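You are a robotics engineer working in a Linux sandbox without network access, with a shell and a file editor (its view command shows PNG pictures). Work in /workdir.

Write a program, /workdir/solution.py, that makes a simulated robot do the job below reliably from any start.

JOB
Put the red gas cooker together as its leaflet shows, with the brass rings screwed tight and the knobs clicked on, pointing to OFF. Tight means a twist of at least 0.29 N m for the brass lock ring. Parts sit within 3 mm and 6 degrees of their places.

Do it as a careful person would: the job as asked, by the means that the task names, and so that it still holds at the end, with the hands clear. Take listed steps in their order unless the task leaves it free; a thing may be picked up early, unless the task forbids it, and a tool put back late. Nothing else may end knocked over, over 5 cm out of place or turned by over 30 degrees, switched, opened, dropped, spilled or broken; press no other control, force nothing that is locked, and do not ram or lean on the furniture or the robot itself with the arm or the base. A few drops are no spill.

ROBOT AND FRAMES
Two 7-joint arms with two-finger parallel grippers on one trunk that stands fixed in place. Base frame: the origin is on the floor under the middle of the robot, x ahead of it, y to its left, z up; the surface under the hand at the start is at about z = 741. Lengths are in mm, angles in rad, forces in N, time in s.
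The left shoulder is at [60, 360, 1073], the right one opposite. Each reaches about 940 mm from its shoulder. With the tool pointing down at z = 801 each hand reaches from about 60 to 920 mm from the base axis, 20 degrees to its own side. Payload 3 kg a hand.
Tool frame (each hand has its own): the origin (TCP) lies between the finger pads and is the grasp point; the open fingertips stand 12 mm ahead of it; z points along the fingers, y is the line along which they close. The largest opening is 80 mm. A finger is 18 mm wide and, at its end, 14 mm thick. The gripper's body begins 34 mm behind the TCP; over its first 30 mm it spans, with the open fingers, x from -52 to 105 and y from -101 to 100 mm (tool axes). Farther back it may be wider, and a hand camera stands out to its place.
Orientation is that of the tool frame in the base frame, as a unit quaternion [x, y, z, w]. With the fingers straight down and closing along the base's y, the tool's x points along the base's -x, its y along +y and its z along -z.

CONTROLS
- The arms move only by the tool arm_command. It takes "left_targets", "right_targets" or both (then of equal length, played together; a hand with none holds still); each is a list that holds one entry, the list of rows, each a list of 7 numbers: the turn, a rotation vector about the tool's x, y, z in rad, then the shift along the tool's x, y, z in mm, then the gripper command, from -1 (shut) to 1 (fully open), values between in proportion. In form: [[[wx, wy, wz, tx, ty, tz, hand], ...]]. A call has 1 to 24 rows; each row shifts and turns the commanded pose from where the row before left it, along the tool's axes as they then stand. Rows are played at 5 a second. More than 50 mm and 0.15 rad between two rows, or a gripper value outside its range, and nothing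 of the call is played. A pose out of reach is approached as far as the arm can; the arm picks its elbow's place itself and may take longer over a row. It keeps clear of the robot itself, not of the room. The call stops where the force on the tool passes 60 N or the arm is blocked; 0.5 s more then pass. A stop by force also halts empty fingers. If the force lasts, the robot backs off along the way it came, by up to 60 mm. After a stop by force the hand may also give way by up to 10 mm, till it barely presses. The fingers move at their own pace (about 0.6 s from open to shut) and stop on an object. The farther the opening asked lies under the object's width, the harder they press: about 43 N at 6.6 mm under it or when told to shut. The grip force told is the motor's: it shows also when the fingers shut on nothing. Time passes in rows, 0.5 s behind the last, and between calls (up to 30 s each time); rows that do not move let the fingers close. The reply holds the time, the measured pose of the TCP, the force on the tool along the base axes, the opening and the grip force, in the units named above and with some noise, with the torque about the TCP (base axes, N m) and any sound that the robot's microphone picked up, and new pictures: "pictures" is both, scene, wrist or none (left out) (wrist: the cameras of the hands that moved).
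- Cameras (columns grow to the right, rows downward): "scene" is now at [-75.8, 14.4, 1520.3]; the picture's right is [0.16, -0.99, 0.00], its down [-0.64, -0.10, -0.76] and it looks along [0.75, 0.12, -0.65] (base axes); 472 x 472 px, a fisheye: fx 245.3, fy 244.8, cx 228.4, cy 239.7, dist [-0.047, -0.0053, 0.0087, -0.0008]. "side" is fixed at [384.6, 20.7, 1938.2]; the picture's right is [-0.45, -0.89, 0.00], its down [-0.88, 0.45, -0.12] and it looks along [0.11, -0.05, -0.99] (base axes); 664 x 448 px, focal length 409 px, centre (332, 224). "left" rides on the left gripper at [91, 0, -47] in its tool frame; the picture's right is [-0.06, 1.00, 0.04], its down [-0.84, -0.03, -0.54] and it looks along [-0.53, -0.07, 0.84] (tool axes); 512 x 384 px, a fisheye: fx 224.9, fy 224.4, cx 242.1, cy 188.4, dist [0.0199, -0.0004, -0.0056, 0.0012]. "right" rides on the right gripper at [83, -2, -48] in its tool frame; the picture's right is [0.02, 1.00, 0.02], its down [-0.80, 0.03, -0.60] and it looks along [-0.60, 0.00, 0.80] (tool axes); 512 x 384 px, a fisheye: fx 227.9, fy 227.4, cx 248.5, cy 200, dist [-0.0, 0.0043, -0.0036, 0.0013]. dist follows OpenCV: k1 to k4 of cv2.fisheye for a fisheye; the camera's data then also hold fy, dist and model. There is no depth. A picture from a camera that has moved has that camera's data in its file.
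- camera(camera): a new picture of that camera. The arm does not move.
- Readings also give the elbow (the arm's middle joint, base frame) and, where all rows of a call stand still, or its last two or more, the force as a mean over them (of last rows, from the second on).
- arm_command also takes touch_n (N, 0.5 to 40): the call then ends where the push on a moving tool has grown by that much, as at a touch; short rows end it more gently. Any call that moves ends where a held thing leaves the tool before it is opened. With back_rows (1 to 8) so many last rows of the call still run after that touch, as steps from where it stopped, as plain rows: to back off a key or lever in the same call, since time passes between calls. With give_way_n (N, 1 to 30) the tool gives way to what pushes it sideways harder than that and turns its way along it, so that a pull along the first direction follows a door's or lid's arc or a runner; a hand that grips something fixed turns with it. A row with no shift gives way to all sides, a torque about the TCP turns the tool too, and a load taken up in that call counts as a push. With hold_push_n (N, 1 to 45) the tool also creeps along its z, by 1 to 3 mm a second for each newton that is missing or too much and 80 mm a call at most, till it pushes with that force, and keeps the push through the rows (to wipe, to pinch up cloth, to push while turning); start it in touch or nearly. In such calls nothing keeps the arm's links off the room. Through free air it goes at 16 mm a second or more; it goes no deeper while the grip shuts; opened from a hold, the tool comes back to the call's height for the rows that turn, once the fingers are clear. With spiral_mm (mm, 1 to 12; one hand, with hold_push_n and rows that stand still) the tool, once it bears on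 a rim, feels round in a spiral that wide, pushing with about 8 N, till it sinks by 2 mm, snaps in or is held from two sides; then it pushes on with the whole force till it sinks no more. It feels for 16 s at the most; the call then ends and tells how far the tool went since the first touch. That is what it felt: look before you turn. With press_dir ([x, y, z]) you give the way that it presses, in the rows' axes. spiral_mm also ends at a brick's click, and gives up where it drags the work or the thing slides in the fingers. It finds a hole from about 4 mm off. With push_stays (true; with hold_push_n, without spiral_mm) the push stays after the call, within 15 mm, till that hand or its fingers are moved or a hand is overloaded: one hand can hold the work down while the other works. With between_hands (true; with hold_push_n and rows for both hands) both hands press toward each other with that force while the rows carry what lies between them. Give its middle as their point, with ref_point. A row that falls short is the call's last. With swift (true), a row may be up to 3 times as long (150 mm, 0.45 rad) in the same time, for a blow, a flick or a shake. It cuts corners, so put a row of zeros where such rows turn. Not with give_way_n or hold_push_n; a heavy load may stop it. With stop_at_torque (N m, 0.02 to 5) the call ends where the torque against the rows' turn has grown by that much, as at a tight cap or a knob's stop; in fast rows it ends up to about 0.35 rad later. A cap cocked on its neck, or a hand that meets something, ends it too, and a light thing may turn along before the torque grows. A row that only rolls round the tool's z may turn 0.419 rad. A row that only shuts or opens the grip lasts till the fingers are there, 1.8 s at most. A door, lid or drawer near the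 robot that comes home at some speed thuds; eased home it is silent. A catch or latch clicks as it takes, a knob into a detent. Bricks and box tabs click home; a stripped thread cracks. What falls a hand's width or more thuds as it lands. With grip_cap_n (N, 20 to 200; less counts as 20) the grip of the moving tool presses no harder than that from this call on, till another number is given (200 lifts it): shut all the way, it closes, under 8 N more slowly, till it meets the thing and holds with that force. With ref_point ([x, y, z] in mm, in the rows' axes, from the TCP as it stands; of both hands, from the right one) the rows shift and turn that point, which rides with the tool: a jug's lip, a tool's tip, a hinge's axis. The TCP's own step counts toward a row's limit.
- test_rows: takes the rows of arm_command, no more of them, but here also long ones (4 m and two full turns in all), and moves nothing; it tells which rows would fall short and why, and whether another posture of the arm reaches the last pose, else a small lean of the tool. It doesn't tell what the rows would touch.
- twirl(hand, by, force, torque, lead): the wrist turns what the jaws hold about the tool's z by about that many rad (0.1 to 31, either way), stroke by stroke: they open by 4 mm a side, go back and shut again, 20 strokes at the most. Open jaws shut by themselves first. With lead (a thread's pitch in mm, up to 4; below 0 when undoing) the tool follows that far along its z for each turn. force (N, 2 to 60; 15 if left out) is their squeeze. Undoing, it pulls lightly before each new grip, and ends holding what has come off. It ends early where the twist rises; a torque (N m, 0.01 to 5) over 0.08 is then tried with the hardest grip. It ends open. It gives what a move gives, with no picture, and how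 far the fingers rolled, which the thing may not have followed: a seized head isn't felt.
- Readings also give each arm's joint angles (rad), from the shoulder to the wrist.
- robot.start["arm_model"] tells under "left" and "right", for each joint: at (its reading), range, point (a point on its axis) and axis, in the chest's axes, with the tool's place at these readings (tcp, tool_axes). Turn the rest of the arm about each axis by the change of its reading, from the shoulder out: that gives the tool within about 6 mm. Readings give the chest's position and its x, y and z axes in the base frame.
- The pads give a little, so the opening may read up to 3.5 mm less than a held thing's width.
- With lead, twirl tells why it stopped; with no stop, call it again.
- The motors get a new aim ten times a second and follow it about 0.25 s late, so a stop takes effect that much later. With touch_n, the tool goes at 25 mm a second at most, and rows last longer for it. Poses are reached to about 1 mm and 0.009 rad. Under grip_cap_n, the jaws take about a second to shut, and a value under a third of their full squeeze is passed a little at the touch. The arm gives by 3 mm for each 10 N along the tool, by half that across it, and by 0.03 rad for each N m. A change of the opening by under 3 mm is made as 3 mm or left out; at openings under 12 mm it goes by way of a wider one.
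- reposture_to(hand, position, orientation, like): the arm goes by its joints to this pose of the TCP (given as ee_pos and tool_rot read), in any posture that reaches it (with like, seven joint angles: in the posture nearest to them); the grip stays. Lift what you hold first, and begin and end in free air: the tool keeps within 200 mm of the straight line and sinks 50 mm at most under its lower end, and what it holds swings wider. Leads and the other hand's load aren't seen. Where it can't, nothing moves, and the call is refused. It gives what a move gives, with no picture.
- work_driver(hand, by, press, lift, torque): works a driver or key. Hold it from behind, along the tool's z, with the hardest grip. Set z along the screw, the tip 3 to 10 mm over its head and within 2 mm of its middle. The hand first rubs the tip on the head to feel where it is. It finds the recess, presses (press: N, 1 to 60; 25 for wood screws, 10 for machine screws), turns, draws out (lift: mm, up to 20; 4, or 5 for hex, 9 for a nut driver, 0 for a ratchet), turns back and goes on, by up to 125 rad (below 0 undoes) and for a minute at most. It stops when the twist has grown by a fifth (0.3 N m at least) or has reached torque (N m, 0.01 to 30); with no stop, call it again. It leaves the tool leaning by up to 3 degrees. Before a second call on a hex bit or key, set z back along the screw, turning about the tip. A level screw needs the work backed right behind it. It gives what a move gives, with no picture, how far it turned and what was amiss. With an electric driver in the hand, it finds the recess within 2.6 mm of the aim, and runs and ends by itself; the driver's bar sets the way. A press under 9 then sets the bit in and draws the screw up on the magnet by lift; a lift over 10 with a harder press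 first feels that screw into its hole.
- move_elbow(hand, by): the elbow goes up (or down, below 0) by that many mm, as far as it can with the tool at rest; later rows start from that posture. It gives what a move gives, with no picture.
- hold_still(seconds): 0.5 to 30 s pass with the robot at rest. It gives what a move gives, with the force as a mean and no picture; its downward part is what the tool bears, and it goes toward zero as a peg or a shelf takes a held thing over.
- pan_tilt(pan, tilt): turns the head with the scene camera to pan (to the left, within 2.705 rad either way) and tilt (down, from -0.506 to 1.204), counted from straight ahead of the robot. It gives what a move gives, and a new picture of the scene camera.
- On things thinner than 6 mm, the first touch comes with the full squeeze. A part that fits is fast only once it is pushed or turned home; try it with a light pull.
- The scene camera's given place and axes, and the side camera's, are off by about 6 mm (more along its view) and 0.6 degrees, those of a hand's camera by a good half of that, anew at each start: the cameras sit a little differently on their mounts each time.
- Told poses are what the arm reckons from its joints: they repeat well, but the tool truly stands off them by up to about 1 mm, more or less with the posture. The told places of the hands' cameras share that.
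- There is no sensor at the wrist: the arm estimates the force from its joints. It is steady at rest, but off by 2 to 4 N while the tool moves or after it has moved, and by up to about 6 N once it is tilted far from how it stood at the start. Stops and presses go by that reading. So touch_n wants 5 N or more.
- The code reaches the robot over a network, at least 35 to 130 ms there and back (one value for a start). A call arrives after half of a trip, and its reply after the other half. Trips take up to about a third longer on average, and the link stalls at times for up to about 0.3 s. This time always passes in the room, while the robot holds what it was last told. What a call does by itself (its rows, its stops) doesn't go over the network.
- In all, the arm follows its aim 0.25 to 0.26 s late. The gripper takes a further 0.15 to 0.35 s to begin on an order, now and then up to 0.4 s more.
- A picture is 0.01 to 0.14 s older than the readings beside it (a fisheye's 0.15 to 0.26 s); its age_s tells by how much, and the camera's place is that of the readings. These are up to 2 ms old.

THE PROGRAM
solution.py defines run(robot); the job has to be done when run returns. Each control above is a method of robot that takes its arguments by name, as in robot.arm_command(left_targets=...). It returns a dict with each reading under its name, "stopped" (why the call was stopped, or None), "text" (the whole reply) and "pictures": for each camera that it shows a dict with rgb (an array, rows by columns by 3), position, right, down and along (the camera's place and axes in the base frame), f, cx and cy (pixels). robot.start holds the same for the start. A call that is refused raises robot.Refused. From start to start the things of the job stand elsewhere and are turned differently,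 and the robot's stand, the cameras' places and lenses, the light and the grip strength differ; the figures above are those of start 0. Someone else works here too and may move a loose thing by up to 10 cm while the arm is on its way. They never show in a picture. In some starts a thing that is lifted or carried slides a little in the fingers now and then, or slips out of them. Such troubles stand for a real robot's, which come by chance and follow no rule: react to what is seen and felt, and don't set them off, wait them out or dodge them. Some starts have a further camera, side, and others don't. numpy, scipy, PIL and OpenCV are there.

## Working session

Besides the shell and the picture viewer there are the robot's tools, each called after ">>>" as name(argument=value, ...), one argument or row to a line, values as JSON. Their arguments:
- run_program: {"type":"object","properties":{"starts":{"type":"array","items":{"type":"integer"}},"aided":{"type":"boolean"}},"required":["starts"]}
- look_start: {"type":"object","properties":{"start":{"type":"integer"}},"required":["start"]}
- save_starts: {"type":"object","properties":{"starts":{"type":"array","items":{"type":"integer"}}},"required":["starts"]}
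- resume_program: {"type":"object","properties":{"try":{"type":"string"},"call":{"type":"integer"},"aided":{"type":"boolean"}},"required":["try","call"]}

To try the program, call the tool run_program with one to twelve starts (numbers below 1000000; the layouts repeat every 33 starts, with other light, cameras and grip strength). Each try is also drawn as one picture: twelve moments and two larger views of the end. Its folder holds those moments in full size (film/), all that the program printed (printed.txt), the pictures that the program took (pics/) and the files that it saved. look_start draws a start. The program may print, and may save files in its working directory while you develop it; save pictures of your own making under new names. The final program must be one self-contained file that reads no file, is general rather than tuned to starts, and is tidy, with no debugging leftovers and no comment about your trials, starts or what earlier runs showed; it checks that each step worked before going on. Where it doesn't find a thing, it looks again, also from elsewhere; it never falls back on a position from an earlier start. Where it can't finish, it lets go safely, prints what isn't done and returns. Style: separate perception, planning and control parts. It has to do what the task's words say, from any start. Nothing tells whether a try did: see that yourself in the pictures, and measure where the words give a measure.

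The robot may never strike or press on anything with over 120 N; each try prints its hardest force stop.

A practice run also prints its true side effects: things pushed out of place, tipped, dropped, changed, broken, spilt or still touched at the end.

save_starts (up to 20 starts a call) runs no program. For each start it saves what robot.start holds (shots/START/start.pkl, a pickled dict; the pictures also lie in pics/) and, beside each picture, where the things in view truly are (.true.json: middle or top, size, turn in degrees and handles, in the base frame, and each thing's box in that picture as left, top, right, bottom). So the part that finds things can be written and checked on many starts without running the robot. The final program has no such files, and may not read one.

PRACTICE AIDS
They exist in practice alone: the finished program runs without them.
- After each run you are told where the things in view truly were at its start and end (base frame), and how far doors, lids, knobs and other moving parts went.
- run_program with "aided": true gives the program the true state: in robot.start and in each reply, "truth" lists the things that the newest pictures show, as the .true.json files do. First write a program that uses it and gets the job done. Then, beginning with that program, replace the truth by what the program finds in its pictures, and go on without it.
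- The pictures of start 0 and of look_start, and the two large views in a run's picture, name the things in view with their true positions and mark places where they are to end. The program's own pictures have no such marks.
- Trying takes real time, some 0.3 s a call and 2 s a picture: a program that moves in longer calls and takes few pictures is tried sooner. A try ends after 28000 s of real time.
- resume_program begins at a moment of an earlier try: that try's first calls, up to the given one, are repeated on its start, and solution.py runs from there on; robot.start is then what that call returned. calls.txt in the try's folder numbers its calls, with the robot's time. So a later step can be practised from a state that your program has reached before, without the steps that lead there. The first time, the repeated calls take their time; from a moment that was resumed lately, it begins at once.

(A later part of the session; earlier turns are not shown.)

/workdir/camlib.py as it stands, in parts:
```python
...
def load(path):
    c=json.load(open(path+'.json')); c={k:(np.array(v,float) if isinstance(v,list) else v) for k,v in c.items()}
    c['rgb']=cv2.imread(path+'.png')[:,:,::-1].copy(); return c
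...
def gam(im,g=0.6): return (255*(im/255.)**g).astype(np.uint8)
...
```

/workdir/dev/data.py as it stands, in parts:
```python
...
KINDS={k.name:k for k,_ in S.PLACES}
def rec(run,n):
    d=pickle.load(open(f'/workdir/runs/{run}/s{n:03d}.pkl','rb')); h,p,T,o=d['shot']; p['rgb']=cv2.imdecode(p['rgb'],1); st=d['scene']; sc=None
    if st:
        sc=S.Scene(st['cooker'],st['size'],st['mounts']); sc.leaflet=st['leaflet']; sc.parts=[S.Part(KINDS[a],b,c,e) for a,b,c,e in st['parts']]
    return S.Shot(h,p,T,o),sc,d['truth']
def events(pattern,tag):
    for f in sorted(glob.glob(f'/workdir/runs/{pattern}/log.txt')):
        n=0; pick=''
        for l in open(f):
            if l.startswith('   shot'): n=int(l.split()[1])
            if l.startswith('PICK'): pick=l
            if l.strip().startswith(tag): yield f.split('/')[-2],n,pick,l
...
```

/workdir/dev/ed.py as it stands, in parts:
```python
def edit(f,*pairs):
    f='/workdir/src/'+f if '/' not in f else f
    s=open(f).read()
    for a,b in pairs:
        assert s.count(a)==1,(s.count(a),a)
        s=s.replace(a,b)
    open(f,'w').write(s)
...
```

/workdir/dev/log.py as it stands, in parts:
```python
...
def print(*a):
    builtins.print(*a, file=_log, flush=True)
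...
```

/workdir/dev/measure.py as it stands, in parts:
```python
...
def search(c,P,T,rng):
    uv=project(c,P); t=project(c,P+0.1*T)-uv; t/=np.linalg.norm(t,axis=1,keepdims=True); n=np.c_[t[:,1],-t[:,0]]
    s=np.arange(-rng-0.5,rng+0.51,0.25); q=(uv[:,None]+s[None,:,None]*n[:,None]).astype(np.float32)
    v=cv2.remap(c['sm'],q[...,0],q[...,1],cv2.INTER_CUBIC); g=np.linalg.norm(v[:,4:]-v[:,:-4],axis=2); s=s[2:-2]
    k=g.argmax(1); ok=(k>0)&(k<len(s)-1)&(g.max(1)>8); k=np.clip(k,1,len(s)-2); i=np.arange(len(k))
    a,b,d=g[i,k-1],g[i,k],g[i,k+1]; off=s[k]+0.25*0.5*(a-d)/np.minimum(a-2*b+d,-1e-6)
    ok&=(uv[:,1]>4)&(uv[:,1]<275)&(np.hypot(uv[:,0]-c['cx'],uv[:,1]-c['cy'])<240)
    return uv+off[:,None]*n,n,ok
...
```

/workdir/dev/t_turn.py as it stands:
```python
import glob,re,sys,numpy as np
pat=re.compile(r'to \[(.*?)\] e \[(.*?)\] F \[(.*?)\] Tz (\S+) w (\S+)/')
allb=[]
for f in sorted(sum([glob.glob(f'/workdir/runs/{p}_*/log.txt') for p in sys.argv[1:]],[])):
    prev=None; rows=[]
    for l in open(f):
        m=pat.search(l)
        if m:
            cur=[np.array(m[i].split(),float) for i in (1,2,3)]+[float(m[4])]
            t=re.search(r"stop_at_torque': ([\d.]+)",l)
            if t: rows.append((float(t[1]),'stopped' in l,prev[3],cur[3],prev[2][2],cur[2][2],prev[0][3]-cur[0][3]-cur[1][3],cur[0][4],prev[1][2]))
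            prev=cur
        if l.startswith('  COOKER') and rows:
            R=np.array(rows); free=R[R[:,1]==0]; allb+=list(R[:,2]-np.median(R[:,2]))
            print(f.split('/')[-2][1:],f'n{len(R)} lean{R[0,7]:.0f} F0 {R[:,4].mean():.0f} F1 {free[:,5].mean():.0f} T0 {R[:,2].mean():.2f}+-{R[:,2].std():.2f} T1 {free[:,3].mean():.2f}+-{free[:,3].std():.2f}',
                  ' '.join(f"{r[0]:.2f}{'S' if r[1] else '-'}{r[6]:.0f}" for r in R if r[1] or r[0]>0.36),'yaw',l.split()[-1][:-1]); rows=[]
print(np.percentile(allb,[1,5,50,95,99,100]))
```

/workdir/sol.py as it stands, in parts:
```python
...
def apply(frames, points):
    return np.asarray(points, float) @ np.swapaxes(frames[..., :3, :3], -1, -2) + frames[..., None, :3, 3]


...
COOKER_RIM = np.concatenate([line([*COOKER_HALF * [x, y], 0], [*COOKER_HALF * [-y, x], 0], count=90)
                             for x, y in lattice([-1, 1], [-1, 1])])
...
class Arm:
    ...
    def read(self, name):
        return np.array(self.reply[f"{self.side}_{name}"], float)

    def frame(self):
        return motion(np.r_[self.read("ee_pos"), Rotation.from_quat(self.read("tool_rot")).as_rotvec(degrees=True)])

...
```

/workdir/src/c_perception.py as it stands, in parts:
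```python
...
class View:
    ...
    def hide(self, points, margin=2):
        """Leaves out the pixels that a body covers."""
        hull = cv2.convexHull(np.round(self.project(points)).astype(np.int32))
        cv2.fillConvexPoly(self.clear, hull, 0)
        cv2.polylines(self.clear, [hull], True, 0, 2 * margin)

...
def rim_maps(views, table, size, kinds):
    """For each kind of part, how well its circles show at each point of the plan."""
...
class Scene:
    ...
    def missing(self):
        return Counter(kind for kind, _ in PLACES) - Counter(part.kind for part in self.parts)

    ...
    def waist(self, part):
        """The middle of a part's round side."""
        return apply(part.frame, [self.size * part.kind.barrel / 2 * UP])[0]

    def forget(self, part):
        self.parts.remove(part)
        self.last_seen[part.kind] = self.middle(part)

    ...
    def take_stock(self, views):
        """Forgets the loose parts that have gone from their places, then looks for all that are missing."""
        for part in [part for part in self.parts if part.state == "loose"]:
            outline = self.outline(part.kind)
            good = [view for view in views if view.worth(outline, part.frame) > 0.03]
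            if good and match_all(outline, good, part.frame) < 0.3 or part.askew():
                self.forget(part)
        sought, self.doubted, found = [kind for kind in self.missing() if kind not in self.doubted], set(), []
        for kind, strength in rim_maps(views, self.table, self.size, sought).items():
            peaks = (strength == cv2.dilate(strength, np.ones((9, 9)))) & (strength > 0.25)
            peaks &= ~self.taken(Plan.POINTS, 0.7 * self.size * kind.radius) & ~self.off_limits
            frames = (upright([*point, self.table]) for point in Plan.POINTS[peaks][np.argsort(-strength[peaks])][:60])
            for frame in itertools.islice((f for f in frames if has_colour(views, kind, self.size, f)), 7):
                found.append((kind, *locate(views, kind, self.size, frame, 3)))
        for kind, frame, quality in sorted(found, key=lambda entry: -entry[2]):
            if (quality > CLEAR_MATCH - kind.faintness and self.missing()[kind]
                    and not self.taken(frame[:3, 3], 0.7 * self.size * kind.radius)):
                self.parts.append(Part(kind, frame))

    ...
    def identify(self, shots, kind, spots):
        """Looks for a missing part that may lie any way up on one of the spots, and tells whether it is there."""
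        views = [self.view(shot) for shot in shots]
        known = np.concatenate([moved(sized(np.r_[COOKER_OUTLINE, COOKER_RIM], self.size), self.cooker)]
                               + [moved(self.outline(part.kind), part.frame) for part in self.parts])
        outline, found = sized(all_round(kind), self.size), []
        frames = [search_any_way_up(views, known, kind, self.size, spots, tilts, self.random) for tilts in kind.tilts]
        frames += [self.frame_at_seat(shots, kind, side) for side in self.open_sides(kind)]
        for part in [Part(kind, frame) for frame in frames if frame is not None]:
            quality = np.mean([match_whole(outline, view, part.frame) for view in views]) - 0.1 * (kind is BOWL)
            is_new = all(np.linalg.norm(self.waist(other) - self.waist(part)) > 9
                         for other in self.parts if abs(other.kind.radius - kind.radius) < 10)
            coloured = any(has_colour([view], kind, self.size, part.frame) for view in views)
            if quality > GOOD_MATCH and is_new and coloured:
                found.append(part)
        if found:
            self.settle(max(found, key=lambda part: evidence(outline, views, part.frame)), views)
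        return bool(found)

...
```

```bash
cd /workdir && grep -nE "^(PICK|TROUBLE|IDENT|  STOCK|  SEAT|  COOKER)" runs/030_start109/log.txt | cut -c1-170 | head -60; python dev/t_turn.py 030
```

```text
36:  STOCK missing [] size 0.967 [798.0 48.5 791.0 0.0 0.0 1.2]
37:PICK drip bowl left [639.1 -184.6 754.0 70.0 0.0 -40.0] [761.2 -29.1 808.5 81.2 -0.0 -40.0] 0.78 t 72.1
47:TROUBLE a part slipped out of the left hand
70:  COOKER True [0.92] [0.2 -0.0 -0.1 -0.0 0.0 -0.1]
71:  STOCK missing [] size 0.967 [798.3 48.5 790.9 -0.0 0.0 1.2]
73:PICK drip bowl left [638.9 -195.8 753.8 80.0 0.0 -40.0] [761.3 -29.1 808.3 81.2 -0.0 -40.0] 0.87 t 141.3
87:  COOKER True [0.93] [0.4 -0.6 0.2 -0.0 0.0 -0.1]
97:  COOKER True [0.87] [0.1 -0.3 0.2 0.0 0.0 0.1]
98:  SEAT drip bowl right [0.86] [0.7 0.0 -0.1 -0.3 -0.0 0.0] TRUE d[1.1 1.0 -0.2] yaw 196.0 tilt 0
99:PICK drip bowl left [544.1 318.0 754.5 250.0 -0.0 -40.0] [758.6 123.6 808.7 101.2 0.0 -40.0] 0.58 t 180.0
113:  COOKER True [0.84] [0.2 0.7 -0.3 -0.0 0.0 -0.1]
117:  COOKER True [0.84] [-0.1 -0.2 0.0 0.0 0.0 -0.0]
127:  COOKER True [0.73] [0.1 0.0 0.1 0.0 0.0 0.1]
128:  SEAT drip bowl left [0.87] [-0.6 0.7 0.2 -0.3 -0.1 0.0] TRUE d[0.6 1.4 -0.0] yaw 253.0 tilt 0
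130:PICK lock ring right [627.0 182.0 755.8 30.0 30.0 0.0] [820.0 -38.4 812.7 11.2 30.0 0.0] 0.66 t 234.3
142:  COOKER True [0.75] [0.1 -1.0 -0.3 -0.0 0.0 0.1]
150:  COOKER True [0.78] [0.1 -0.1 -0.4 -0.0 0.0 0.0]
276:  COOKER True [0.61] [7.0 3.2 0.2 0.0 0.0 -2.4]
277:  SEAT lock ring right [0.74] [0.1 -0.6 1.1 0.0 0.6 -0.0] TRUE d[0.5 -0.1 1.0] yaw 255.0 tilt 0
279:PICK lock ring left [501.7 215.5 755.6 150.0 22.0 0.0] [827.0 137.1 811.7 -11.1 22.0 -0.0] 0.51 t 490.0
291:  COOKER True [0.81] [0.4 -0.9 0.3 0.0 -0.0 -0.1]
299:  COOKER True [0.78] [0.5 0.5 0.2 0.0 0.0 0.0]
407:  COOKER True [0.71] [1.4 -0.7 -0.0 -0.0 0.0 0.2]
408:  SEAT lock ring left [0.72] [0.5 -0.5 -0.3 -0.1 -0.1 0.0] TRUE d[0.8 0.1 0.5] yaw 134.0 tilt 0
410:PICK small flame spreader left [704.2 285.1 761.7 -10.0 30.0 0.0] [825.9 -38.0 836.0 -31.1 30.0 -0.0] 1.2 t 712.6
422:  COOKER True [0.8] [-0.3 -0.8 0.4 0.0 -0.0 -0.1]
431:  COOKER True [0.79] [0.2 0.3 -0.1 0.0 0.0 -0.1]
432:  SEAT small flame spreader right [0.77] [0.3 0.3 -1.1 0.6 -0.2 -0.0] TRUE d[1.4 0.6 -0.2] yaw -45.0 tilt 0
433:PICK large flame spreader left [566.4 45.0 753.7 130.0 22.0 -0.0] [829.3 135.4 828.9 8.8 22.0 -0.0] 0.35 t 747.7
445:  COOKER True [0.8] [0.3 -0.0 0.2 0.0 -0.0 0.0]
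454:  COOKER True [0.79] [-0.2 0.5 -0.0 -0.0 0.0 0.0]
455:  SEAT large flame spreader left [0.75] [-0.5 -0.3 -0.7 0.9 0.4 0.0] TRUE d[-0.3 0.1 -0.3] yaw 39.0 tilt 0
457:PICK small burner cover right [453.0 -83.1 753.5 -130.0 22.0 -0.0] [826.1 -37.9 844.8 18.9 22.0 -0.0] 0.29 t 784.2
466:TROUBLE a part slipped out of the right hand
490:  COOKER True [0.74] [-0.4 -0.2 -0.0 -0.0 0.0 0.0]
491:  STOCK missing ['small burner cover'] size 0.967 [807.9 49.1 791.4 -0.0 0.0 -1.1]
501:  SEAT small burner cover right [0.49, 0.7] [-2.5 -0.8 -2.1 -6.7 14.6 0.0] TRUE d[-247.7 -40.9 -80.9] yaw 136.0 tilt 1
502:IDENT small burner cover [736.3 -53.6 788.8] False TRUE [('[578.0 -79.0 754.0]', 1)]
513:  SEAT small burner cover right [0.47, 0.69] [-1.6 0.5 -2.4 8.3 13.2 -0.0] TRUE d[-247.7 -40.9 -80.9] yaw 136.0 tilt 1
514:IDENT small burner cover [781.8 10.8 802.9] False TRUE [('[578.0 -79.0 754.0]', 1)]
525:  SEAT small burner cover right [0.62, 0.7] [-0.1 -0.8 -1.2 -2.8 1.9 0.0] TRUE d[-247.7 -40.9 -80.9] yaw 136.0 tilt 1
526:IDENT small burner cover [807.4 -98.7 793.1] False TRUE [('[578.0 -79.0 754.0]', 1)]
537:  SEAT small burner cover right [0.62, 0.63] [0.8 -0.9 -0.8 -2.1 -0.5 0.0] TRUE d[-247.7 -40.9 -80.9] yaw 136.0 tilt 1
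538:IDENT small burner cover [775.3 104.8 802.6] False TRUE [('[578.0 -79.0 754.0]', 1)]
549:  SEAT small burner cover right [0.62, 0.65] [0.9 -0.5 0.1 0.3 -0.5 -0.0] TRUE d[-247.7 -40.9 -80.9] yaw 136.0 tilt 1
550:IDENT small burner cover [875.6 -68.5 793.2] False TRUE [('[578.0 -79.0 754.0]', 1)]
552:PICK large burner cover left [574.9 -76.8 753.4 -20.0 22.0 -0.0] [828.5 135.5 844.7 -1.1 22.0 -0.0] 0.1 t 961.5
564:  COOKER True [0.78] [0.4 -0.3 0.1 0.0 0.0 -0.1]
568:  COOKER True [0.78] [0.2 0.1 0.0 0.0 0.0 0.0]
577:  COOKER True [0.7] [-0.3 0.7 -0.1 -0.0 0.0 -0.0]
578:  SEAT large burner cover left [0.8] [0.3 -1.8 -0.1 -1.2 0.7 0.0] TRUE d[1.0 -1.0 0.0] yaw 178.0 tilt 0
596:  COOKER True [0.78] [-1.1 -0.5 -0.1 -0.0 0.0 0.1]
597:  STOCK missing ['small burner cover'] size 0.967 [807.2 49.1 791.3 -0.0 0.0 -1.1]
607:  SEAT small burner cover right [0.51, 0.72] [0.2 -2.7 -3.1 -10.2 12.1 -0.0] TRUE d[8.0 172.0 11.2] yaw 154.0 tilt 1
608:IDENT small burner cover [736.1 -52.8 789.2] False TRUE [('[833.0 134.0 845.0]', 1)]
619:  SEAT small burner cover right [0.46, 0.69] [-1.2 0.9 -2.3 7.5 13.8 0.0] TRUE d[8.0 172.0 11.2] yaw 154.0 tilt 1
620:IDENT small burner cover [781.3 10.9 802.9] False TRUE [('[833.0 134.0 845.0]', 1)]
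631:  SEAT small burner cover right [0.58, 0.7] [0.1 -1.0 -1.9 -6.7 3.7 0.0] TRUE d[8.0 172.0 11.2] yaw 154.0 tilt 1
632:IDENT small burner cover [807.8 -97.9 793.1] False TRUE [('[833.0 134.0 845.0]', 1)]
643:  SEAT small burner cover right [0.66, 0.68] [1.5 -1.5 -2.3 -0.8 0.4 -0.0] TRUE d[8.0 172.0 11.2] yaw 154.0 tilt 1
30_start100 n12 lean0 F0 17 F1 14 T0 -0.16+-0.10 T1 -0.13+-0.10 0.39-150 0.39-150 0.46-150 0.41-150 0.44-60 0.41-60 0.33S49 0.52S23 yaw 0.1
30_start100 n12 lean-0 F0 19 F1 17 T0 -0.10+-0.11 T1 -0.07+-0.07 0.38-150 0.37-150 0.38-60 0.46-60 0.44S36 0.52S7 yaw -0.1
30_start101 n12 lean0 F0 16 F1 13 T0 -0.05+-0.06 T1 0.05+-0.06 0.43-150 0.46-150 0.46-150 0.39-150 0.38-60 0.37S39 0.52S10 yaw 0.1
30_start101 n12 lean0 F0 16 F1 13 T0 0.01+-0.04 T1 0.01+-0.05 0.40-150 0.40-150 0.37-150 0.39-150 0.43-60 0.32S18 0.52S19 yaw -0.3
30_start102 n18 lean30 F0 15 F1 13 T0 -0.01+-0.12 T1 0.01+-0.10 0.40-75 0.41-75 0.37-75 0.38-75 0.46-60 0.46-60 0.32S35 0.52S4 yaw -0.5
30_start102 n13 lean-0 F0 16 F1 14 T0 -0.03+-0.08 T1 0.04+-0.07 0.42-150 0.46-150 0.46-60 0.44-60 0.46-60 0.37-60 0.46S16 0.52S18 yaw -0.1
30_start103 n22 lean12 F0 16 F1 14 T0 0.18+-0.11 T1 0.16+-0.09 0.46-60 0.46-60 0.44-60 0.42-60 0.37-60 0.45-60 0.37-60 0.33S20 0.52S1 yaw -0.5
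30_start103 n15 lean0 F0 16 F1 15 T0 0.01+-0.08 T1 0.00+-0.08 0.38-150 0.39-60 0.38-60 0.41-60 0.42S7 0.52S8 yaw -0.1
30_start104 n12 lean-0 F0 18 F1 17 T0 0.05+-0.07 T1 0.09+-0.09 0.44-150 0.38-150 0.46-150 0.39-60 0.46-60 0.46S34 0.52S0 yaw -0.0
30_start104 n12 lean0 F0 15 F1 15 T0 0.05+-0.10 T1 0.09+-0.05 0.40-150 0.41-150 0.46-150 0.38-150 0.46-150 0.40-150 0.45-60 0.46S34 0.52S1 yaw 0.2
30_start105 n11 lean0 F0 15 F1 14 T0 0.07+-0.06 T1 0.08+-0.07 0.42-150 0.38-150 0.40-150 0.37-150 0.37-60 0.46-60 0.43S12 0.52S16 yaw -0.1
30_start105 n10 lean0 F0 17 F1 16 T0 0.06+-0.07 T1 0.03+-0.05 0.45-150 0.46-60 0.41-60 0.42S50 0.52S6 yaw 0.1
30_start106 n23 lean30 F0 16 F1 16 T0 -0.08+-0.12 T1 -0.03+-0.07 0.41-60 0.40-60 0.46-60 0.46-60 0.42-60 0.37-60 0.39-60 0.40-60 0.44-60 0.43-60 0.36-60 0.40-60 0.46S19 0.52S14 yaw -0.0
30_start106 n14 lean-0 F0 17 F1 16 T0 -0.05+-0.06 T1 -0.03+-0.06 0.44-150 0.40-150 0.37-150 0.38-150 0.38-60 0.37-60 0.46-60 0.29S20 0.52S1 yaw -0.1
30_start107 n10 lean-0 F0 17 F1 16 T0 0.07+-0.06 T1 0.15+-0.11 0.40-150 0.43-150 0.38-60 0.44S45 0.52S16 yaw 0.1
30_start107 n10 lean0 F0 16 F1 14 T0 -0.03+-0.14 T1 -0.02+-0.10 0.44-150 0.43-150 0.46-150 0.43-60 0.43-60 0.28S30 0.52S1 yaw -0.0
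30_start108 n11 lean-0 F0 15 F1 14 T0 -0.03+-0.07 T1 -0.05+-0.07 0.46-60 0.43-60 0.38S51 0.52S15 yaw 0.1
30_start108 n10 lean-0 F0 16 F1 14 T0 -0.07+-0.09 T1 -0.05+-0.08 0.39-150 0.42-150 0.46-60 0.33S32 0.52S4 yaw -0.1
30_start109 n20 lean30 F0 13 F1 12 T0 0.04+-0.09 T1 -0.04+-0.10 0.37-60 0.45-60 0.46-60 0.38-60 0.46-60 0.42-60 0.41-60 0.46-60 0.40S28 0.52S3 yaw -2.4
30_start109 n17 lean22 F0 15 F1 14 T0 -0.12+-0.06 T1 -0.05+-0.07 0.46-75 0.38-75 0.45-75 0.38-75 0.41-75 0.43-74 0.39-75 0.42-75 0.46-75 0.43-60 0.42-60 0.44-60 0.42S26 0.52S0 yaw 0.2
30_start110 n15 lean-0 F0 15 F1 13 T0 0.07+-0.13 T1 0.04+-0.09 0.45-150 0.40-60 0.38-60 0.44-60 0.45-60 0.41-59 0.29S1 0.52S2 yaw -0.6
30_start110 n13 lean-0 F0 16 F1 15 T0 -0.11+-0.07 T1 -0.04+-0.07 0.42-150 0.46-150 0.36-150 0.46-60 0.44-60 0.46-60 0.37-60 0.45-60 0.44S29 0.52S7 yaw -0.4
30_start91 n23 lean30 F0 15 F1 12 T0 0.13+-0.08 T1 0.05+-0.09 0.38-60 0.43-60 0.41-60 0.28S43 0.52S14 yaw -0.4
30_start91 n14 lean-0 F0 14 F1 13 T0 0.05+-0.09 T1 0.04+-0.05 0.46-150 0.38-150 0.45-150 0.44-60 0.39-60 0.44S53 0.52S30 yaw -1.2
[-0.253 -0.135  0.     0.16   0.216  0.39 ]
```

```bash
cd /workdir && sed -n '457,470p' runs/030_start109/log.txt | cut -c1-260; grep -nE "^(PICK|TROUBLE|IDENT|  STOCK|  COOKER)" runs/030_start109/log.txt | cut -c1-150 | sed -n '51,110p'
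```

```text
PICK small burner cover right [453.0 -83.1 753.5 -130.0 22.0 -0.0] [826.1 -37.9 844.8 18.9 22.0 -0.0] 0.29 t 784.2
   788.8 r to [453.0 -83.1 808.5 -130.0 22.0 -0.0] e [-0.7 0.1 -0.5 0.1 0.2 0.1] F [0.1 -1.4 -1.4] Tz -0.24 w 56.9/57  q[0.2 0.5 0.5 2.2 -0.4 1.0 0.0] 
   shot 51
  PART small burner cover True [0.91, 0.59] [1.4 -0.3 -0.0 0.0 0.0 -0.0] -0.0 TRUE d[-1.4 0.4 -0.7] yaw 56.0 tilt 0
   791.0 r to [454.4 -83.4 769.3 -130.0 22.0 -0.0] e [1.1 -0.2 1.0 -0.1 -0.1 -0.3] F [-0.4 1.3 -1.7] Tz -0.05 w 56.9/57   
   792.8 r to [454.4 -83.4 753.5 -130.0 22.0 -0.0] e [-0.5 0.4 -0.4 0.1 0.2 0.1] F [-0.3 -1.2 1.0] Tz -0.18 w 56.9/57 {'touch_n': 8}  
   794.9 r to [454.4 -83.4 753.5 -130.0 22.0 -0.0] e [-0.4 0.2 -0.3 0.1 0.2 0.1] F [-0.1 -1.2 0.9] Tz -0.18 w 40.5/0 {'grip_cap_n': 26}  
   796.2 r to [454.4 -83.4 753.5 -130.0 22.0 -0.0] e [-0.4 0.3 -0.3 0.1 0.2 0.1] F [-0.2 -1.2 0.9] Tz -0.18 w 40.1/0 {'grip_cap_n': 200}  
   797.7 r to [454.4 -83.4 783.5 -130.0 22.0 -0.0] e [0.2 1.0 -0.0 0.1 0.2 0.1] F [2.0 -1.3 0.8] Tz -0.29 w 40.1/0   
TROUBLE a part slipped out of the right hand
Trouble: a part slipped out of the right hand.
   800.9 r to [610.7 -64.8 786.4 -67.3 22.1 0.2] e [0.0 0.0 -0.1 0.0 0.0 0.0] F [2.0 -1.5 -2.5] Tz -0.27 w 0.0/0  q[0.2 0.8 0.4 1.8 -0.9 0.9 -0.8] 
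  FORGET small burner cover [610.7 -64.8 775.3]
   802.2 r to [610.7 -64.8 786.4 -67.3 22.1 0.2] e [0.0 0.0 -0.1 0.0 0.0 0.0] F [1.9 -1.5 -2.5] Tz -0.28 w 12.1/12 {'grip_cap_n': 200}  
702:IDENT small burner cover [784.7 8.4 803.3] False TRUE [('[833.0 134.0 845.0]', 1)]
714:IDENT small burner cover [807.0 -100.4 790.4] [761.0 -128.0 761.1] T97 loose TRUE [('[833.0 134.0 845.0]', 1)]
716:TROUBLE no hand can take the small burner cover
739:  COOKER True [0.76] [-1.3 1.3 -0.2 0.0 0.0 -0.0]
740:  STOCK missing ['small burner cover'] size 0.967 [806.6 50.3 791.0 -0.0 0.0 -1.2]
751:IDENT small burner cover [777.8 -85.6 796.0] False TRUE [('[833.0 134.0 845.0]', 1)]
762:IDENT small burner cover [864.2 -83.8 792.1] False TRUE [('[833.0 134.0 845.0]', 1)]
774:IDENT small burner cover [772.2 2.2 802.0] False TRUE [('[833.0 134.0 845.0]', 1)]
786:IDENT small burner cover [712.8 -113.2 749.7] False TRUE [('[833.0 134.0 845.0]', 1)]
797:IDENT small burner cover [701.0 -39.0 749.1] False TRUE [('[833.0 134.0 845.0]', 1)]
798:TROUBLE the small burner cover was not found
821:  COOKER True [0.78] [1.1 -1.2 -0.1 -0.0 0.0 0.1]
822:  STOCK missing ['small burner cover'] size 0.967 [807.6 49.1 790.9 -0.0 0.0 -1.1]
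833:IDENT small burner cover [779.1 -84.7 796.5] False TRUE [('[833.0 134.0 845.0]', 1)]
844:IDENT small burner cover [866.0 -83.3 791.4] False TRUE [('[833.0 134.0 845.0]', 1)]
856:IDENT small burner cover [774.0 2.4 802.1] False TRUE [('[833.0 134.0 845.0]', 1)]
868:IDENT small burner cover [714.6 -113.7 750.3] False TRUE [('[833.0 134.0 845.0]', 1)]
879:IDENT small burner cover [703.5 -37.8 752.7] False TRUE [('[833.0 134.0 845.0]', 1)]
880:TROUBLE the small burner cover was not found
903:  COOKER True [0.8] [0.4 -0.3 -0.0 -0.0 0.0 -0.1]
904:  STOCK missing ['small burner cover'] size 0.967 [808.0 48.8 790.9 -0.0 0.0 -1.1]
915:IDENT small burner cover [781.3 -87.9 793.9] [829.0 -38.1 793.2] T20 loose TRUE [('[833.0 134.0 845.0]', 1)]
916:PICK small burner cover right [829.5 -37.8 803.8 30.0 20.0 0.0] [460.0 -40.0 752.6 30.0 0.0 0.0] 1.69 t 1572.0
930:TROUBLE the right hand bears on something
935:TROUBLE the right arm fell short of a pose
958:  COOKER False [0.05, 0.06] [0.0 0.0 0.0 -0.0 -0.0 -0.0]
959:  COOKER False [0.06, 0.07] [0.0 0.0 0.0 -0.0 -0.0 -0.0]
960:  COOKER True [0.78] [-0.3 0.3 -0.1 -0.0 0.0 -0.1]
962:  STOCK missing [] size 0.967 [462.2 58.3 790.7 -0.0 0.0 -5.2]
964:TROUBLE no hand can take the small burner cover
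987:  COOKER True [0.77] [-0.2 0.6 -0.1 -0.0 0.0 0.2]
988:  STOCK missing [] size 0.967 [462.0 58.9 790.6 -0.0 0.0 -5.0]
990:TROUBLE no hand can take the small burner cover
1013:  COOKER True [0.79] [0.2 -0.4 -0.1 -0.0 0.0 0.0]
1014:  STOCK missing [] size 0.967 [462.2 58.4 790.5 -0.0 0.0 -5.0]
1016:TROUBLE no hand can take the small burner cover
1039:  COOKER True [0.78] [-0.2 -0.1 -0.1 -0.0 0.0 -0.2]
1040:  STOCK missing [] size 0.967 [462.0 58.4 790.4 -0.0 0.0 -5.1]
1042:TROUBLE no hand can take the small burner cover
1065:  COOKER True [0.78] [-0.1 -0.3 -0.1 -0.0 0.0 0.1]
1066:  STOCK missing [] size 0.967 [461.8 58.0 790.4 -0.0 0.0 -5.1]
1068:TROUBLE no hand can take the small burner cover
1091:  COOKER True [0.79] [0.4 0.2 -0.0 -0.0 0.0 0.0]
1092:  STOCK missing [] size 0.967 [462.2 58.2 790.3 -0.0 0.0 -5.0]
1094:TROUBLE no hand can take the small burner cover
1117:  COOKER True [0.78] [0.0 0.4 -0.1 -0.0 0.0 -0.0]
1118:  STOCK missing [] size 0.967 [462.3 58.7 790.2 -0.0 0.0 -5.1]
1120:TROUBLE no hand can take the small burner cover
1143:  COOKER True [0.78] [-0.2 -0.1 -0.1 -0.0 0.0 0.0]
1144:  STOCK missing [] size 0.967 [462.0 58.6 790.2 -0.0 0.0 -5.0]
1146:TROUBLE no hand can take the small burner cover
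1169:  COOKER True [0.78] [0.3 -0.4 -0.0 -0.0 0.0 -0.0]
1170:  STOCK missing [] size 0.967 [462.3 58.2 790.1 -0.0 0.0 -5.0]
1172:TROUBLE no hand can take the small burner cover
1195:  COOKER True [0.77] [0.8 -0.2 -0.0 -0.0 0.0 -0.1]
1196:  STOCK missing [] size 0.967 [463.0 58.0 790.1 -0.0 0.0 -5.1]
1198:TROUBLE no hand can take the small burner cover
1221:  COOKER True [0.78] [-0.9 0.3 -0.1 -0.0 0.0 0.1]
1222:  STOCK missing [] size 0.967 [462.1 58.4 790.0 -0.0 0.0 -5.0]
1224:TROUBLE no hand can take the small burner cover
```

View /workdir/runs/030_start109/film.png

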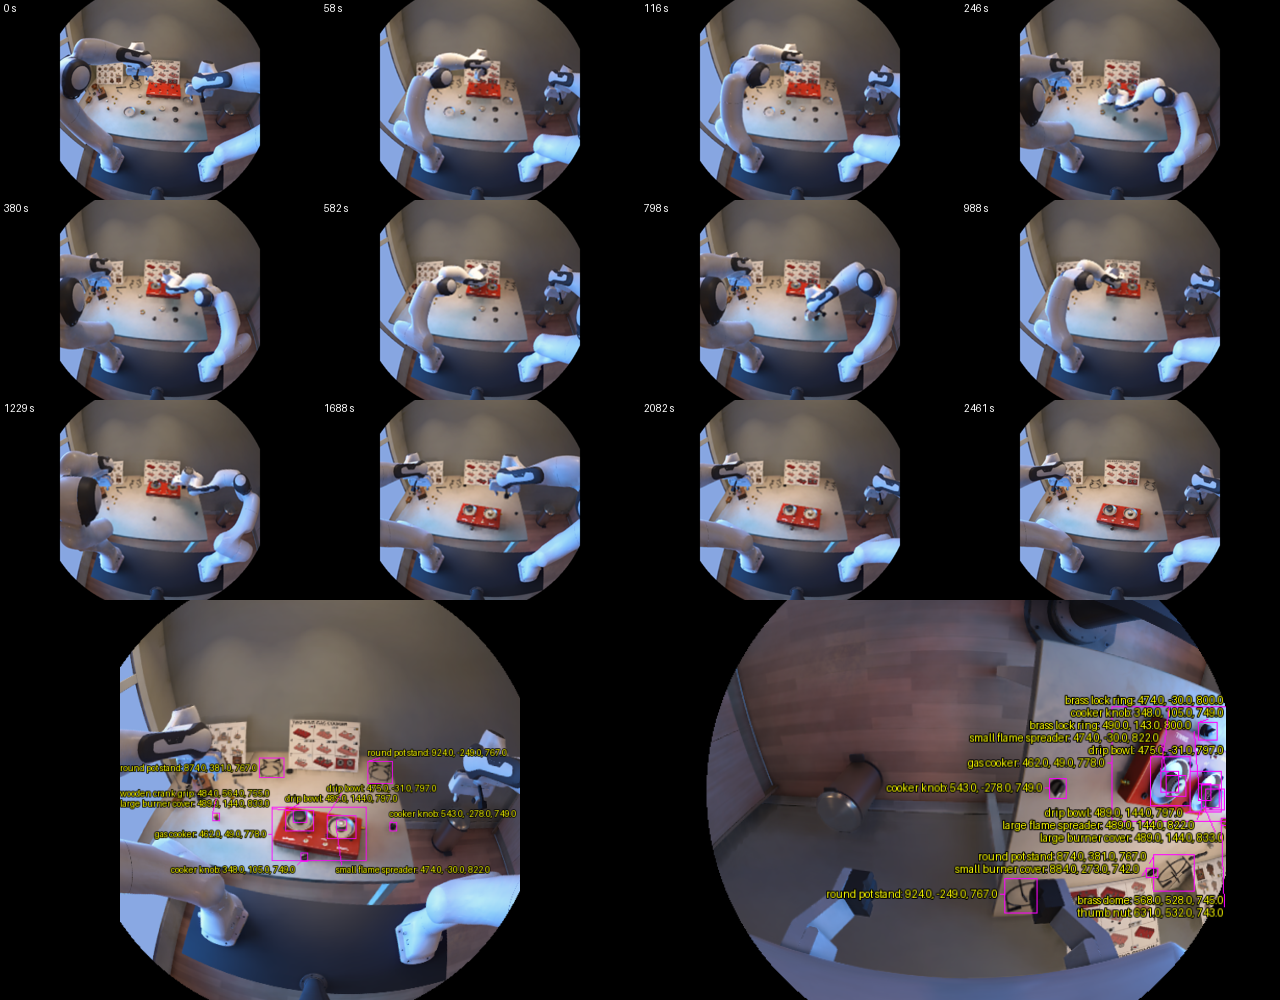

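```bash
cd /workdir && python - <<'E'
import sys,re; sys.path.insert(0,'dev')
from data import *
for pat in ('027_*','029_*','030_*'):
    for run,k,pick,l in events(pat,'COOKER'):
        v=np.array(re.findall(r'\[(.*?)\]',l)[1].split(),float)
        if (np.hypot(*v[:2])>3.2 or 'False' in l) and run not in('029_start91',) and 'stand' not in pick: print(run,k,pick[5:110].strip(),l.strip()[7:])
E
sed -n '916,936p' runs/030_start109/log.txt | cut -c1-140; grep -n -B3 -A2 "TROUBLE the cooker" runs/030_start106/log.txt | cut -c1-200
```

```text
027_start81 29 lock ring right [607.9 22.7 763.4 10.0 22.0 -0.0] [792.1 -15.4 827.0 13.9 22.0 -0.0] 0.4 t 189.6 True [0.68] [-3.6 -0.7 -0.0 -0.0 -0.0 2.1]
027_start82 20 drip bowl right [616.4 -349.7 761.8 -240.0 -0.0 40.0] [708.8 49.3 820.7 -89.5 -0.0 40.0] 1.19 t 84.4 True [0.8] [1.4 4.6 -0.1 -0.0 0.0 0.2]
030_start109 37 lock ring right [627.0 182.0 755.8 30.0 30.0 0.0] [820.0 -38.4 812.7 11.2 30.0 0.0] 0.66 t 234.3 True [0.61] [7.0 3.2 0.2 0.0 0.0 -2.4]
030_start109 187 small burner cover right [829.5 -37.8 803.8 30.0 20.0 0.0] [460.0 -40.0 752.6 30.0 0.0 0.0] 1.69 t 1572.0 False [0.05, 0.06] [0.0 0.0 0.0 -0.0 -0.0 -0.0]
030_start109 187 small burner cover right [829.5 -37.8 803.8 30.0 20.0 0.0] [460.0 -40.0 752.6 30.0 0.0 0.0] 1.69 t 1572.0 False [0.06, 0.07] [0.0 0.0 0.0 -0.0 -0.0 -0.0]
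030_start91 32 lock ring right [648.0 -135.7 767.1 -10.0 22.0 -0.0] [823.7 -224.8 822.4 -16.1 22.0 -0.0] 0.53 t 417.9 True [0.47] [4.7 1.1 -0.1 -0.0 0.0 -1.2]
030_start91 34 large flame spreader right [567.4 -229.8 773.1 -150.0 30.0 -0.0] [848.6 -56.7 845.5 13.0 30.0 -0.0] 0.54 True [0.69] [3.2 0.8 0.4 -0.0 -0.0 -2.0]
030_start91 54 knob right [664.0 62.5 778.2 -18.3 12.0 -0.0] [748.4 -164.5 834.1 -188.9 12.0 0.0] 0.81 t 756.0 True [0.76] [3.1 1.7 -0.1 0.0 0.0 0.4]
PICK small burner cover right [829.5 -37.8 803.8 30.0 20.0 0.0] [460.0 -40.0 752.6 30.0 0.0 0.0] 1.69 t 1572.0
   1584.7 r to [829.5 -37.8 858.8 30.0 20.0 0.0] e [-0.3 0.6 -0.2 0.3 -0.1 0.3] F [-0.1 -1.7 -1.5] Tz -0.01 w 53.6/54  q[0.0 1.1 0.6 1.1 -0.
   shot 177
  PART small burner cover True [0.45] [1.9 3.1 1.3 -0.0 0.0 -0.0] 133.4 TRUE d[6.0 172.0 51.3] yaw 154.0 tilt 1
   shot 178
  PART small burner cover True [0.45] [1.8 4.3 1.6 -0.0 -0.0 -0.0] 133.4 TRUE d[10.6 173.8 51.3] yaw 154.0 tilt 1
   shot 179
  PART small burner cover True [0.5] [-0.5 1.9 0.6 0.0 -0.0 -0.0] 133.4 TRUE d[11.7 175.6 51.3] yaw 154.0 tilt 1
   1587.3 r to [820.0 -42.3 823.9 30.0 20.0 0.0] e [0.6 -0.8 0.2 -0.2 -0.1 0.3] F [0.1 -0.2 -0.6] Tz 0.03 w 53.6/54   
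   1589.1 r to [820.0 -42.3 803.8 30.0 20.0 0.0] e [-0.1 0.4 3.6 -0.1 0.3 -0.2] F [-1.9 -3.1 5.1] Tz 0.11 w 53.6/54 {'touch_n': 8}  
   1591.0 r to [820.0 -42.3 803.8 30.0 20.0 0.0] e [0.7 -0.1 4.0 0.1 0.4 -0.4] F [1.5 -3.6 6.2] Tz 0.13 w 41.8/0 {'grip_cap_n': 26}  
   1591.8 r to [820.0 -42.3 803.8 30.0 20.0 0.0] e [0.7 -0.0 4.0 0.1 0.6 -0.4] F [0.1 -4.6 6.2] Tz 0.38 w 41.6/0 {'grip_cap_n': 200}  
   1593.3 r to [820.0 -42.3 833.8 30.0 20.0 0.0] e [-1.0 -0.0 -1.7 0.3 0.0 -1.5] F [-1.2 -1.8 -16.7] Tz 0.07 w 41.8/0   
   1597.5 r to [460.0 -40.0 782.6 30.0 0.0 0.0] e [7.6 4.1 28.9 -0.4 2.6 2.5] F [5.5 -3.7 47.7] Tz -0.19 w 41.6/0  q[-0.1 0.5 0.7 2.3 -0.7 0
TROUBLE the right hand bears on something
Trouble: the right hand bears on something.
   1598.6 r to [467.6 -35.9 811.5 29.6 2.6 2.5] e [0.6 -1.2 2.3 0.2 0.5 1.0] F [0.7 -2.0 -14.8] Tz 0.08 w 41.6/0  q[-0.1 0.5 0.7 2.3 -0.6 0.
   1601.0 r to [467.6 -35.9 841.5 29.6 2.6 2.5] e [0.5 -0.2 8.7 -0.1 -0.1 1.0] F [1.0 -1.3 0.4] Tz -0.04 w 40.5/0   
   1602.2 r to [467.6 -35.9 841.5 29.6 2.6 2.5] e [0.1 -0.2 -4.7 -0.0 0.2 0.3] F [0.3 -1.8 -1.7] Tz -0.04 w 40.5/0   
TROUBLE the right arm fell short of a pose
   1604.2 r to [467.7 -36.1 736.9 29.6 2.8 2.8] e [-0.1 -0.5 81.5 -0.1 -0.0 0.0] F [-0.1 -3.0 -0.2] Tz 0.05 w 40.5/0 {'touch_n': 8}  stopped
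636-   999.6 r to [788.5 -134.7 903.2 2.2 30.0 0.0] e [-0.3 -0.2 -0.4 -0.1 -0.5 0.3] F [0.0 2.7 1.9] Tz -0.11 w 79.9/80  q[-0.3 0.8 0.7 1.6 -1.2 0.6 -2.1] 
637-   shot 78
638-  COOKER False [0.44, 0.44] [0.0 0.0 0.0 0.0 0.0 0.0]
639:TROUBLE the cooker is not where it was
640-Trouble: the cooker is not where it was.
641-   1000.5 r to [788.2 -134.9 902.8 2.1 29.5 0.3] e [0.0 0.0 -0.2 0.0 0.0 0.0] F [-0.1 2.8 1.9] Tz -0.11 w 79.9/80  q[-0.3 0.8 0.7 1.6 -1.2 0.6 -2.1] 
```

```bash
cd /workdir && python - <<'E'
import sys; sys.path.insert(0,'dev')
from ed import *
edit('c_perception.py',
('''        """Forgets the loose parts that have gone from their places, then looks for all that are missing."""
        for part in [part for part in self.parts if part.state == "loose"]:
''','''        """Forgets the loose parts that have gone from their places, then looks for all that are missing."""
        views = [self.view(view.shot) for view in views]
        for view in views:
            view.hide(apply(self.cooker, self.size * COOKER_RIM[:, 0]))
        for part in [part for part in self.parts if part.state == "loose"]:
'''),
('''            is_new = all(np.linalg.norm(self.waist(other) - self.waist(part)) > 9
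                         for other in self.parts if abs(other.kind.radius - kind.radius) < 10)
''','''            is_new = not any(self.clash(part, other) for other in self.parts)
'''),
('''    def forget(self, part):''','''    def clash(self, part, other):
        """Whether a part would fill the same room as another one."""
        x, y, z = apply(np.linalg.inv(other.frame), [self.waist(part)])[0] / self.size
        if part.kind.barrel and other.kind.barrel:
            return np.hypot(x, y) < other.kind.radius and -9 < z < other.kind.barrel
        return part.kind is other.kind and np.linalg.norm([x, y, z]) < 9

    def forget(self, part):'''))
E
python dev/build.py log; cat dev/t_stock3.py; python - <<'E'
import sys,re; sys.path.insert(0,'/workdir/dev')
from data import *
F=[]
for f in glob.glob('/workdir/runs/0[23][7890]_*/log.txt'):
    L=open(f).read().split('\n')
    for i,l in enumerate(L):
        if "'grip_cap_n': 200" in l and '/0 ' in l:
            m=re.search(r'F \[(.*?)\]',L[i+1])
            if m: F.append(float(m[1].split()[2]))
print(len(F),np.sort(F)[:8],np.sort(F)[-5:])
for run,n,pick,l in events('030_start109','STOCK'):
    if 52<n<170:
        R=[rec(run,k) for k in range(n-7,n+1)]; sc=R[-1][1]
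        V=[sc.view(r[0]) for r in R]
        m=S.rim_maps(V,sc.table,sc.size,[KINDS['small burner cover']])[KINDS['small burner cover']]
        sc.take_stock(V); print(n,[(p.kind.name,p.frame[:3,3].round()) for p in sc.parts if 'small burner' in p.kind.name], m[270:278,409:417].max())
E
```

```text
import pickle,numpy as np
O=pickle.load(open('/tmp/st0.pkl','rb'))+pickle.load(open('/tmp/st1.pkl','rb'))
for k in sorted({o[1] for o in O}):
    B={}
    for o in O:
        if o[1]==k and o[3]: B[o[0],o[4]]=max(B.get((o[0],o[4]),0),o[2])
    print(k,len(B),[(r[-2:],round(q,2)) for q,r in sorted((q,r[0]) for r,q in B.items())[:5]],'false',np.sort([o[2] for o in O if o[1]==k and not o[3]])[-4:].round(2))
B={}
for o in O:
    if o[3]: B[o[0],o[4]]=max(B.get((o[0],o[4]),0),o[2])
L=[(round(o[2]-max(B.get((o[0],o[5][1]),0) if o[5][2]<50 else 0,min([q for (r,c),q in B.items() if r==o[0] and any(p[0]==r and p[4]==c and p[1]==o[1] and p[3] for p in O)])),2),o[0][-2:],o[1],round(o[2],2),o[5][0],o[5][2],round(B.get((o[0],o[5][1]),0),2)) for o in O if not o[3] and o[2]>0.5]
for l in sorted(L)[::-1][:10]: print(l)
print([(l[1],l[2],l[3],l[4],l[5]) for l in L if l[6]==0 or l[5]>50][:40].__len__(), max([(l[3],l[2]) for l in L if (l[6]==0 or l[5]>50) and 'spreader' in l[2]]+[(0,'')]))
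652 [-16.7  -7.2  -6.1  -6.   -6.   -5.5  -5.1  -5. ] [2.2 2.3 2.5 2.8 3.2]
59 [] 0.13003588
87 [] 0.078854874
110 [] 0.08542701
127 [] 0.10894979
150 [] 0.0766554
```

```bash
cd /workdir && python - <<'E'
import sys,re; sys.path.insert(0,'/workdir/dev')
from data import *
last=None
for k in range(50,190):
    T=pickle.load(open(f'/workdir/runs/030_start109/s{k:03d}.pkl','rb'))['truth']
    t=[(t['centre'],t['tilt']) for t in T if t['name']=='small burner cover']
    if t!=last: print(k,t)
    last=t
ims=[gam(np.asarray(rec('030_start109',k)[0].picture['rgb']),0.7) for k in range(52,60)]
cv2.imwrite('/workdir/v/a.png',np.vstack([np.hstack(ims[:3]),np.hstack(ims[3:6]),np.hstack(ims[6:]+[0*ims[0]])])[...,::-1])
E
sed -n '466,474p' runs/030_start109/log.txt | cut -c150-400
```

```text
50 [([453.0, -83.0, 742.0], 0)]
52 [([578.0, -79.0, 754.0], 1)]
76 [([834.0, 134.0, 869.0], 0)]
77 [([832.0, 134.0, 868.0], 1)]
78 [([833.0, 134.0, 845.0], 1)]
180 [([884.0, 273.0, 742.0], 180)]






-0.4] 
2] 
```

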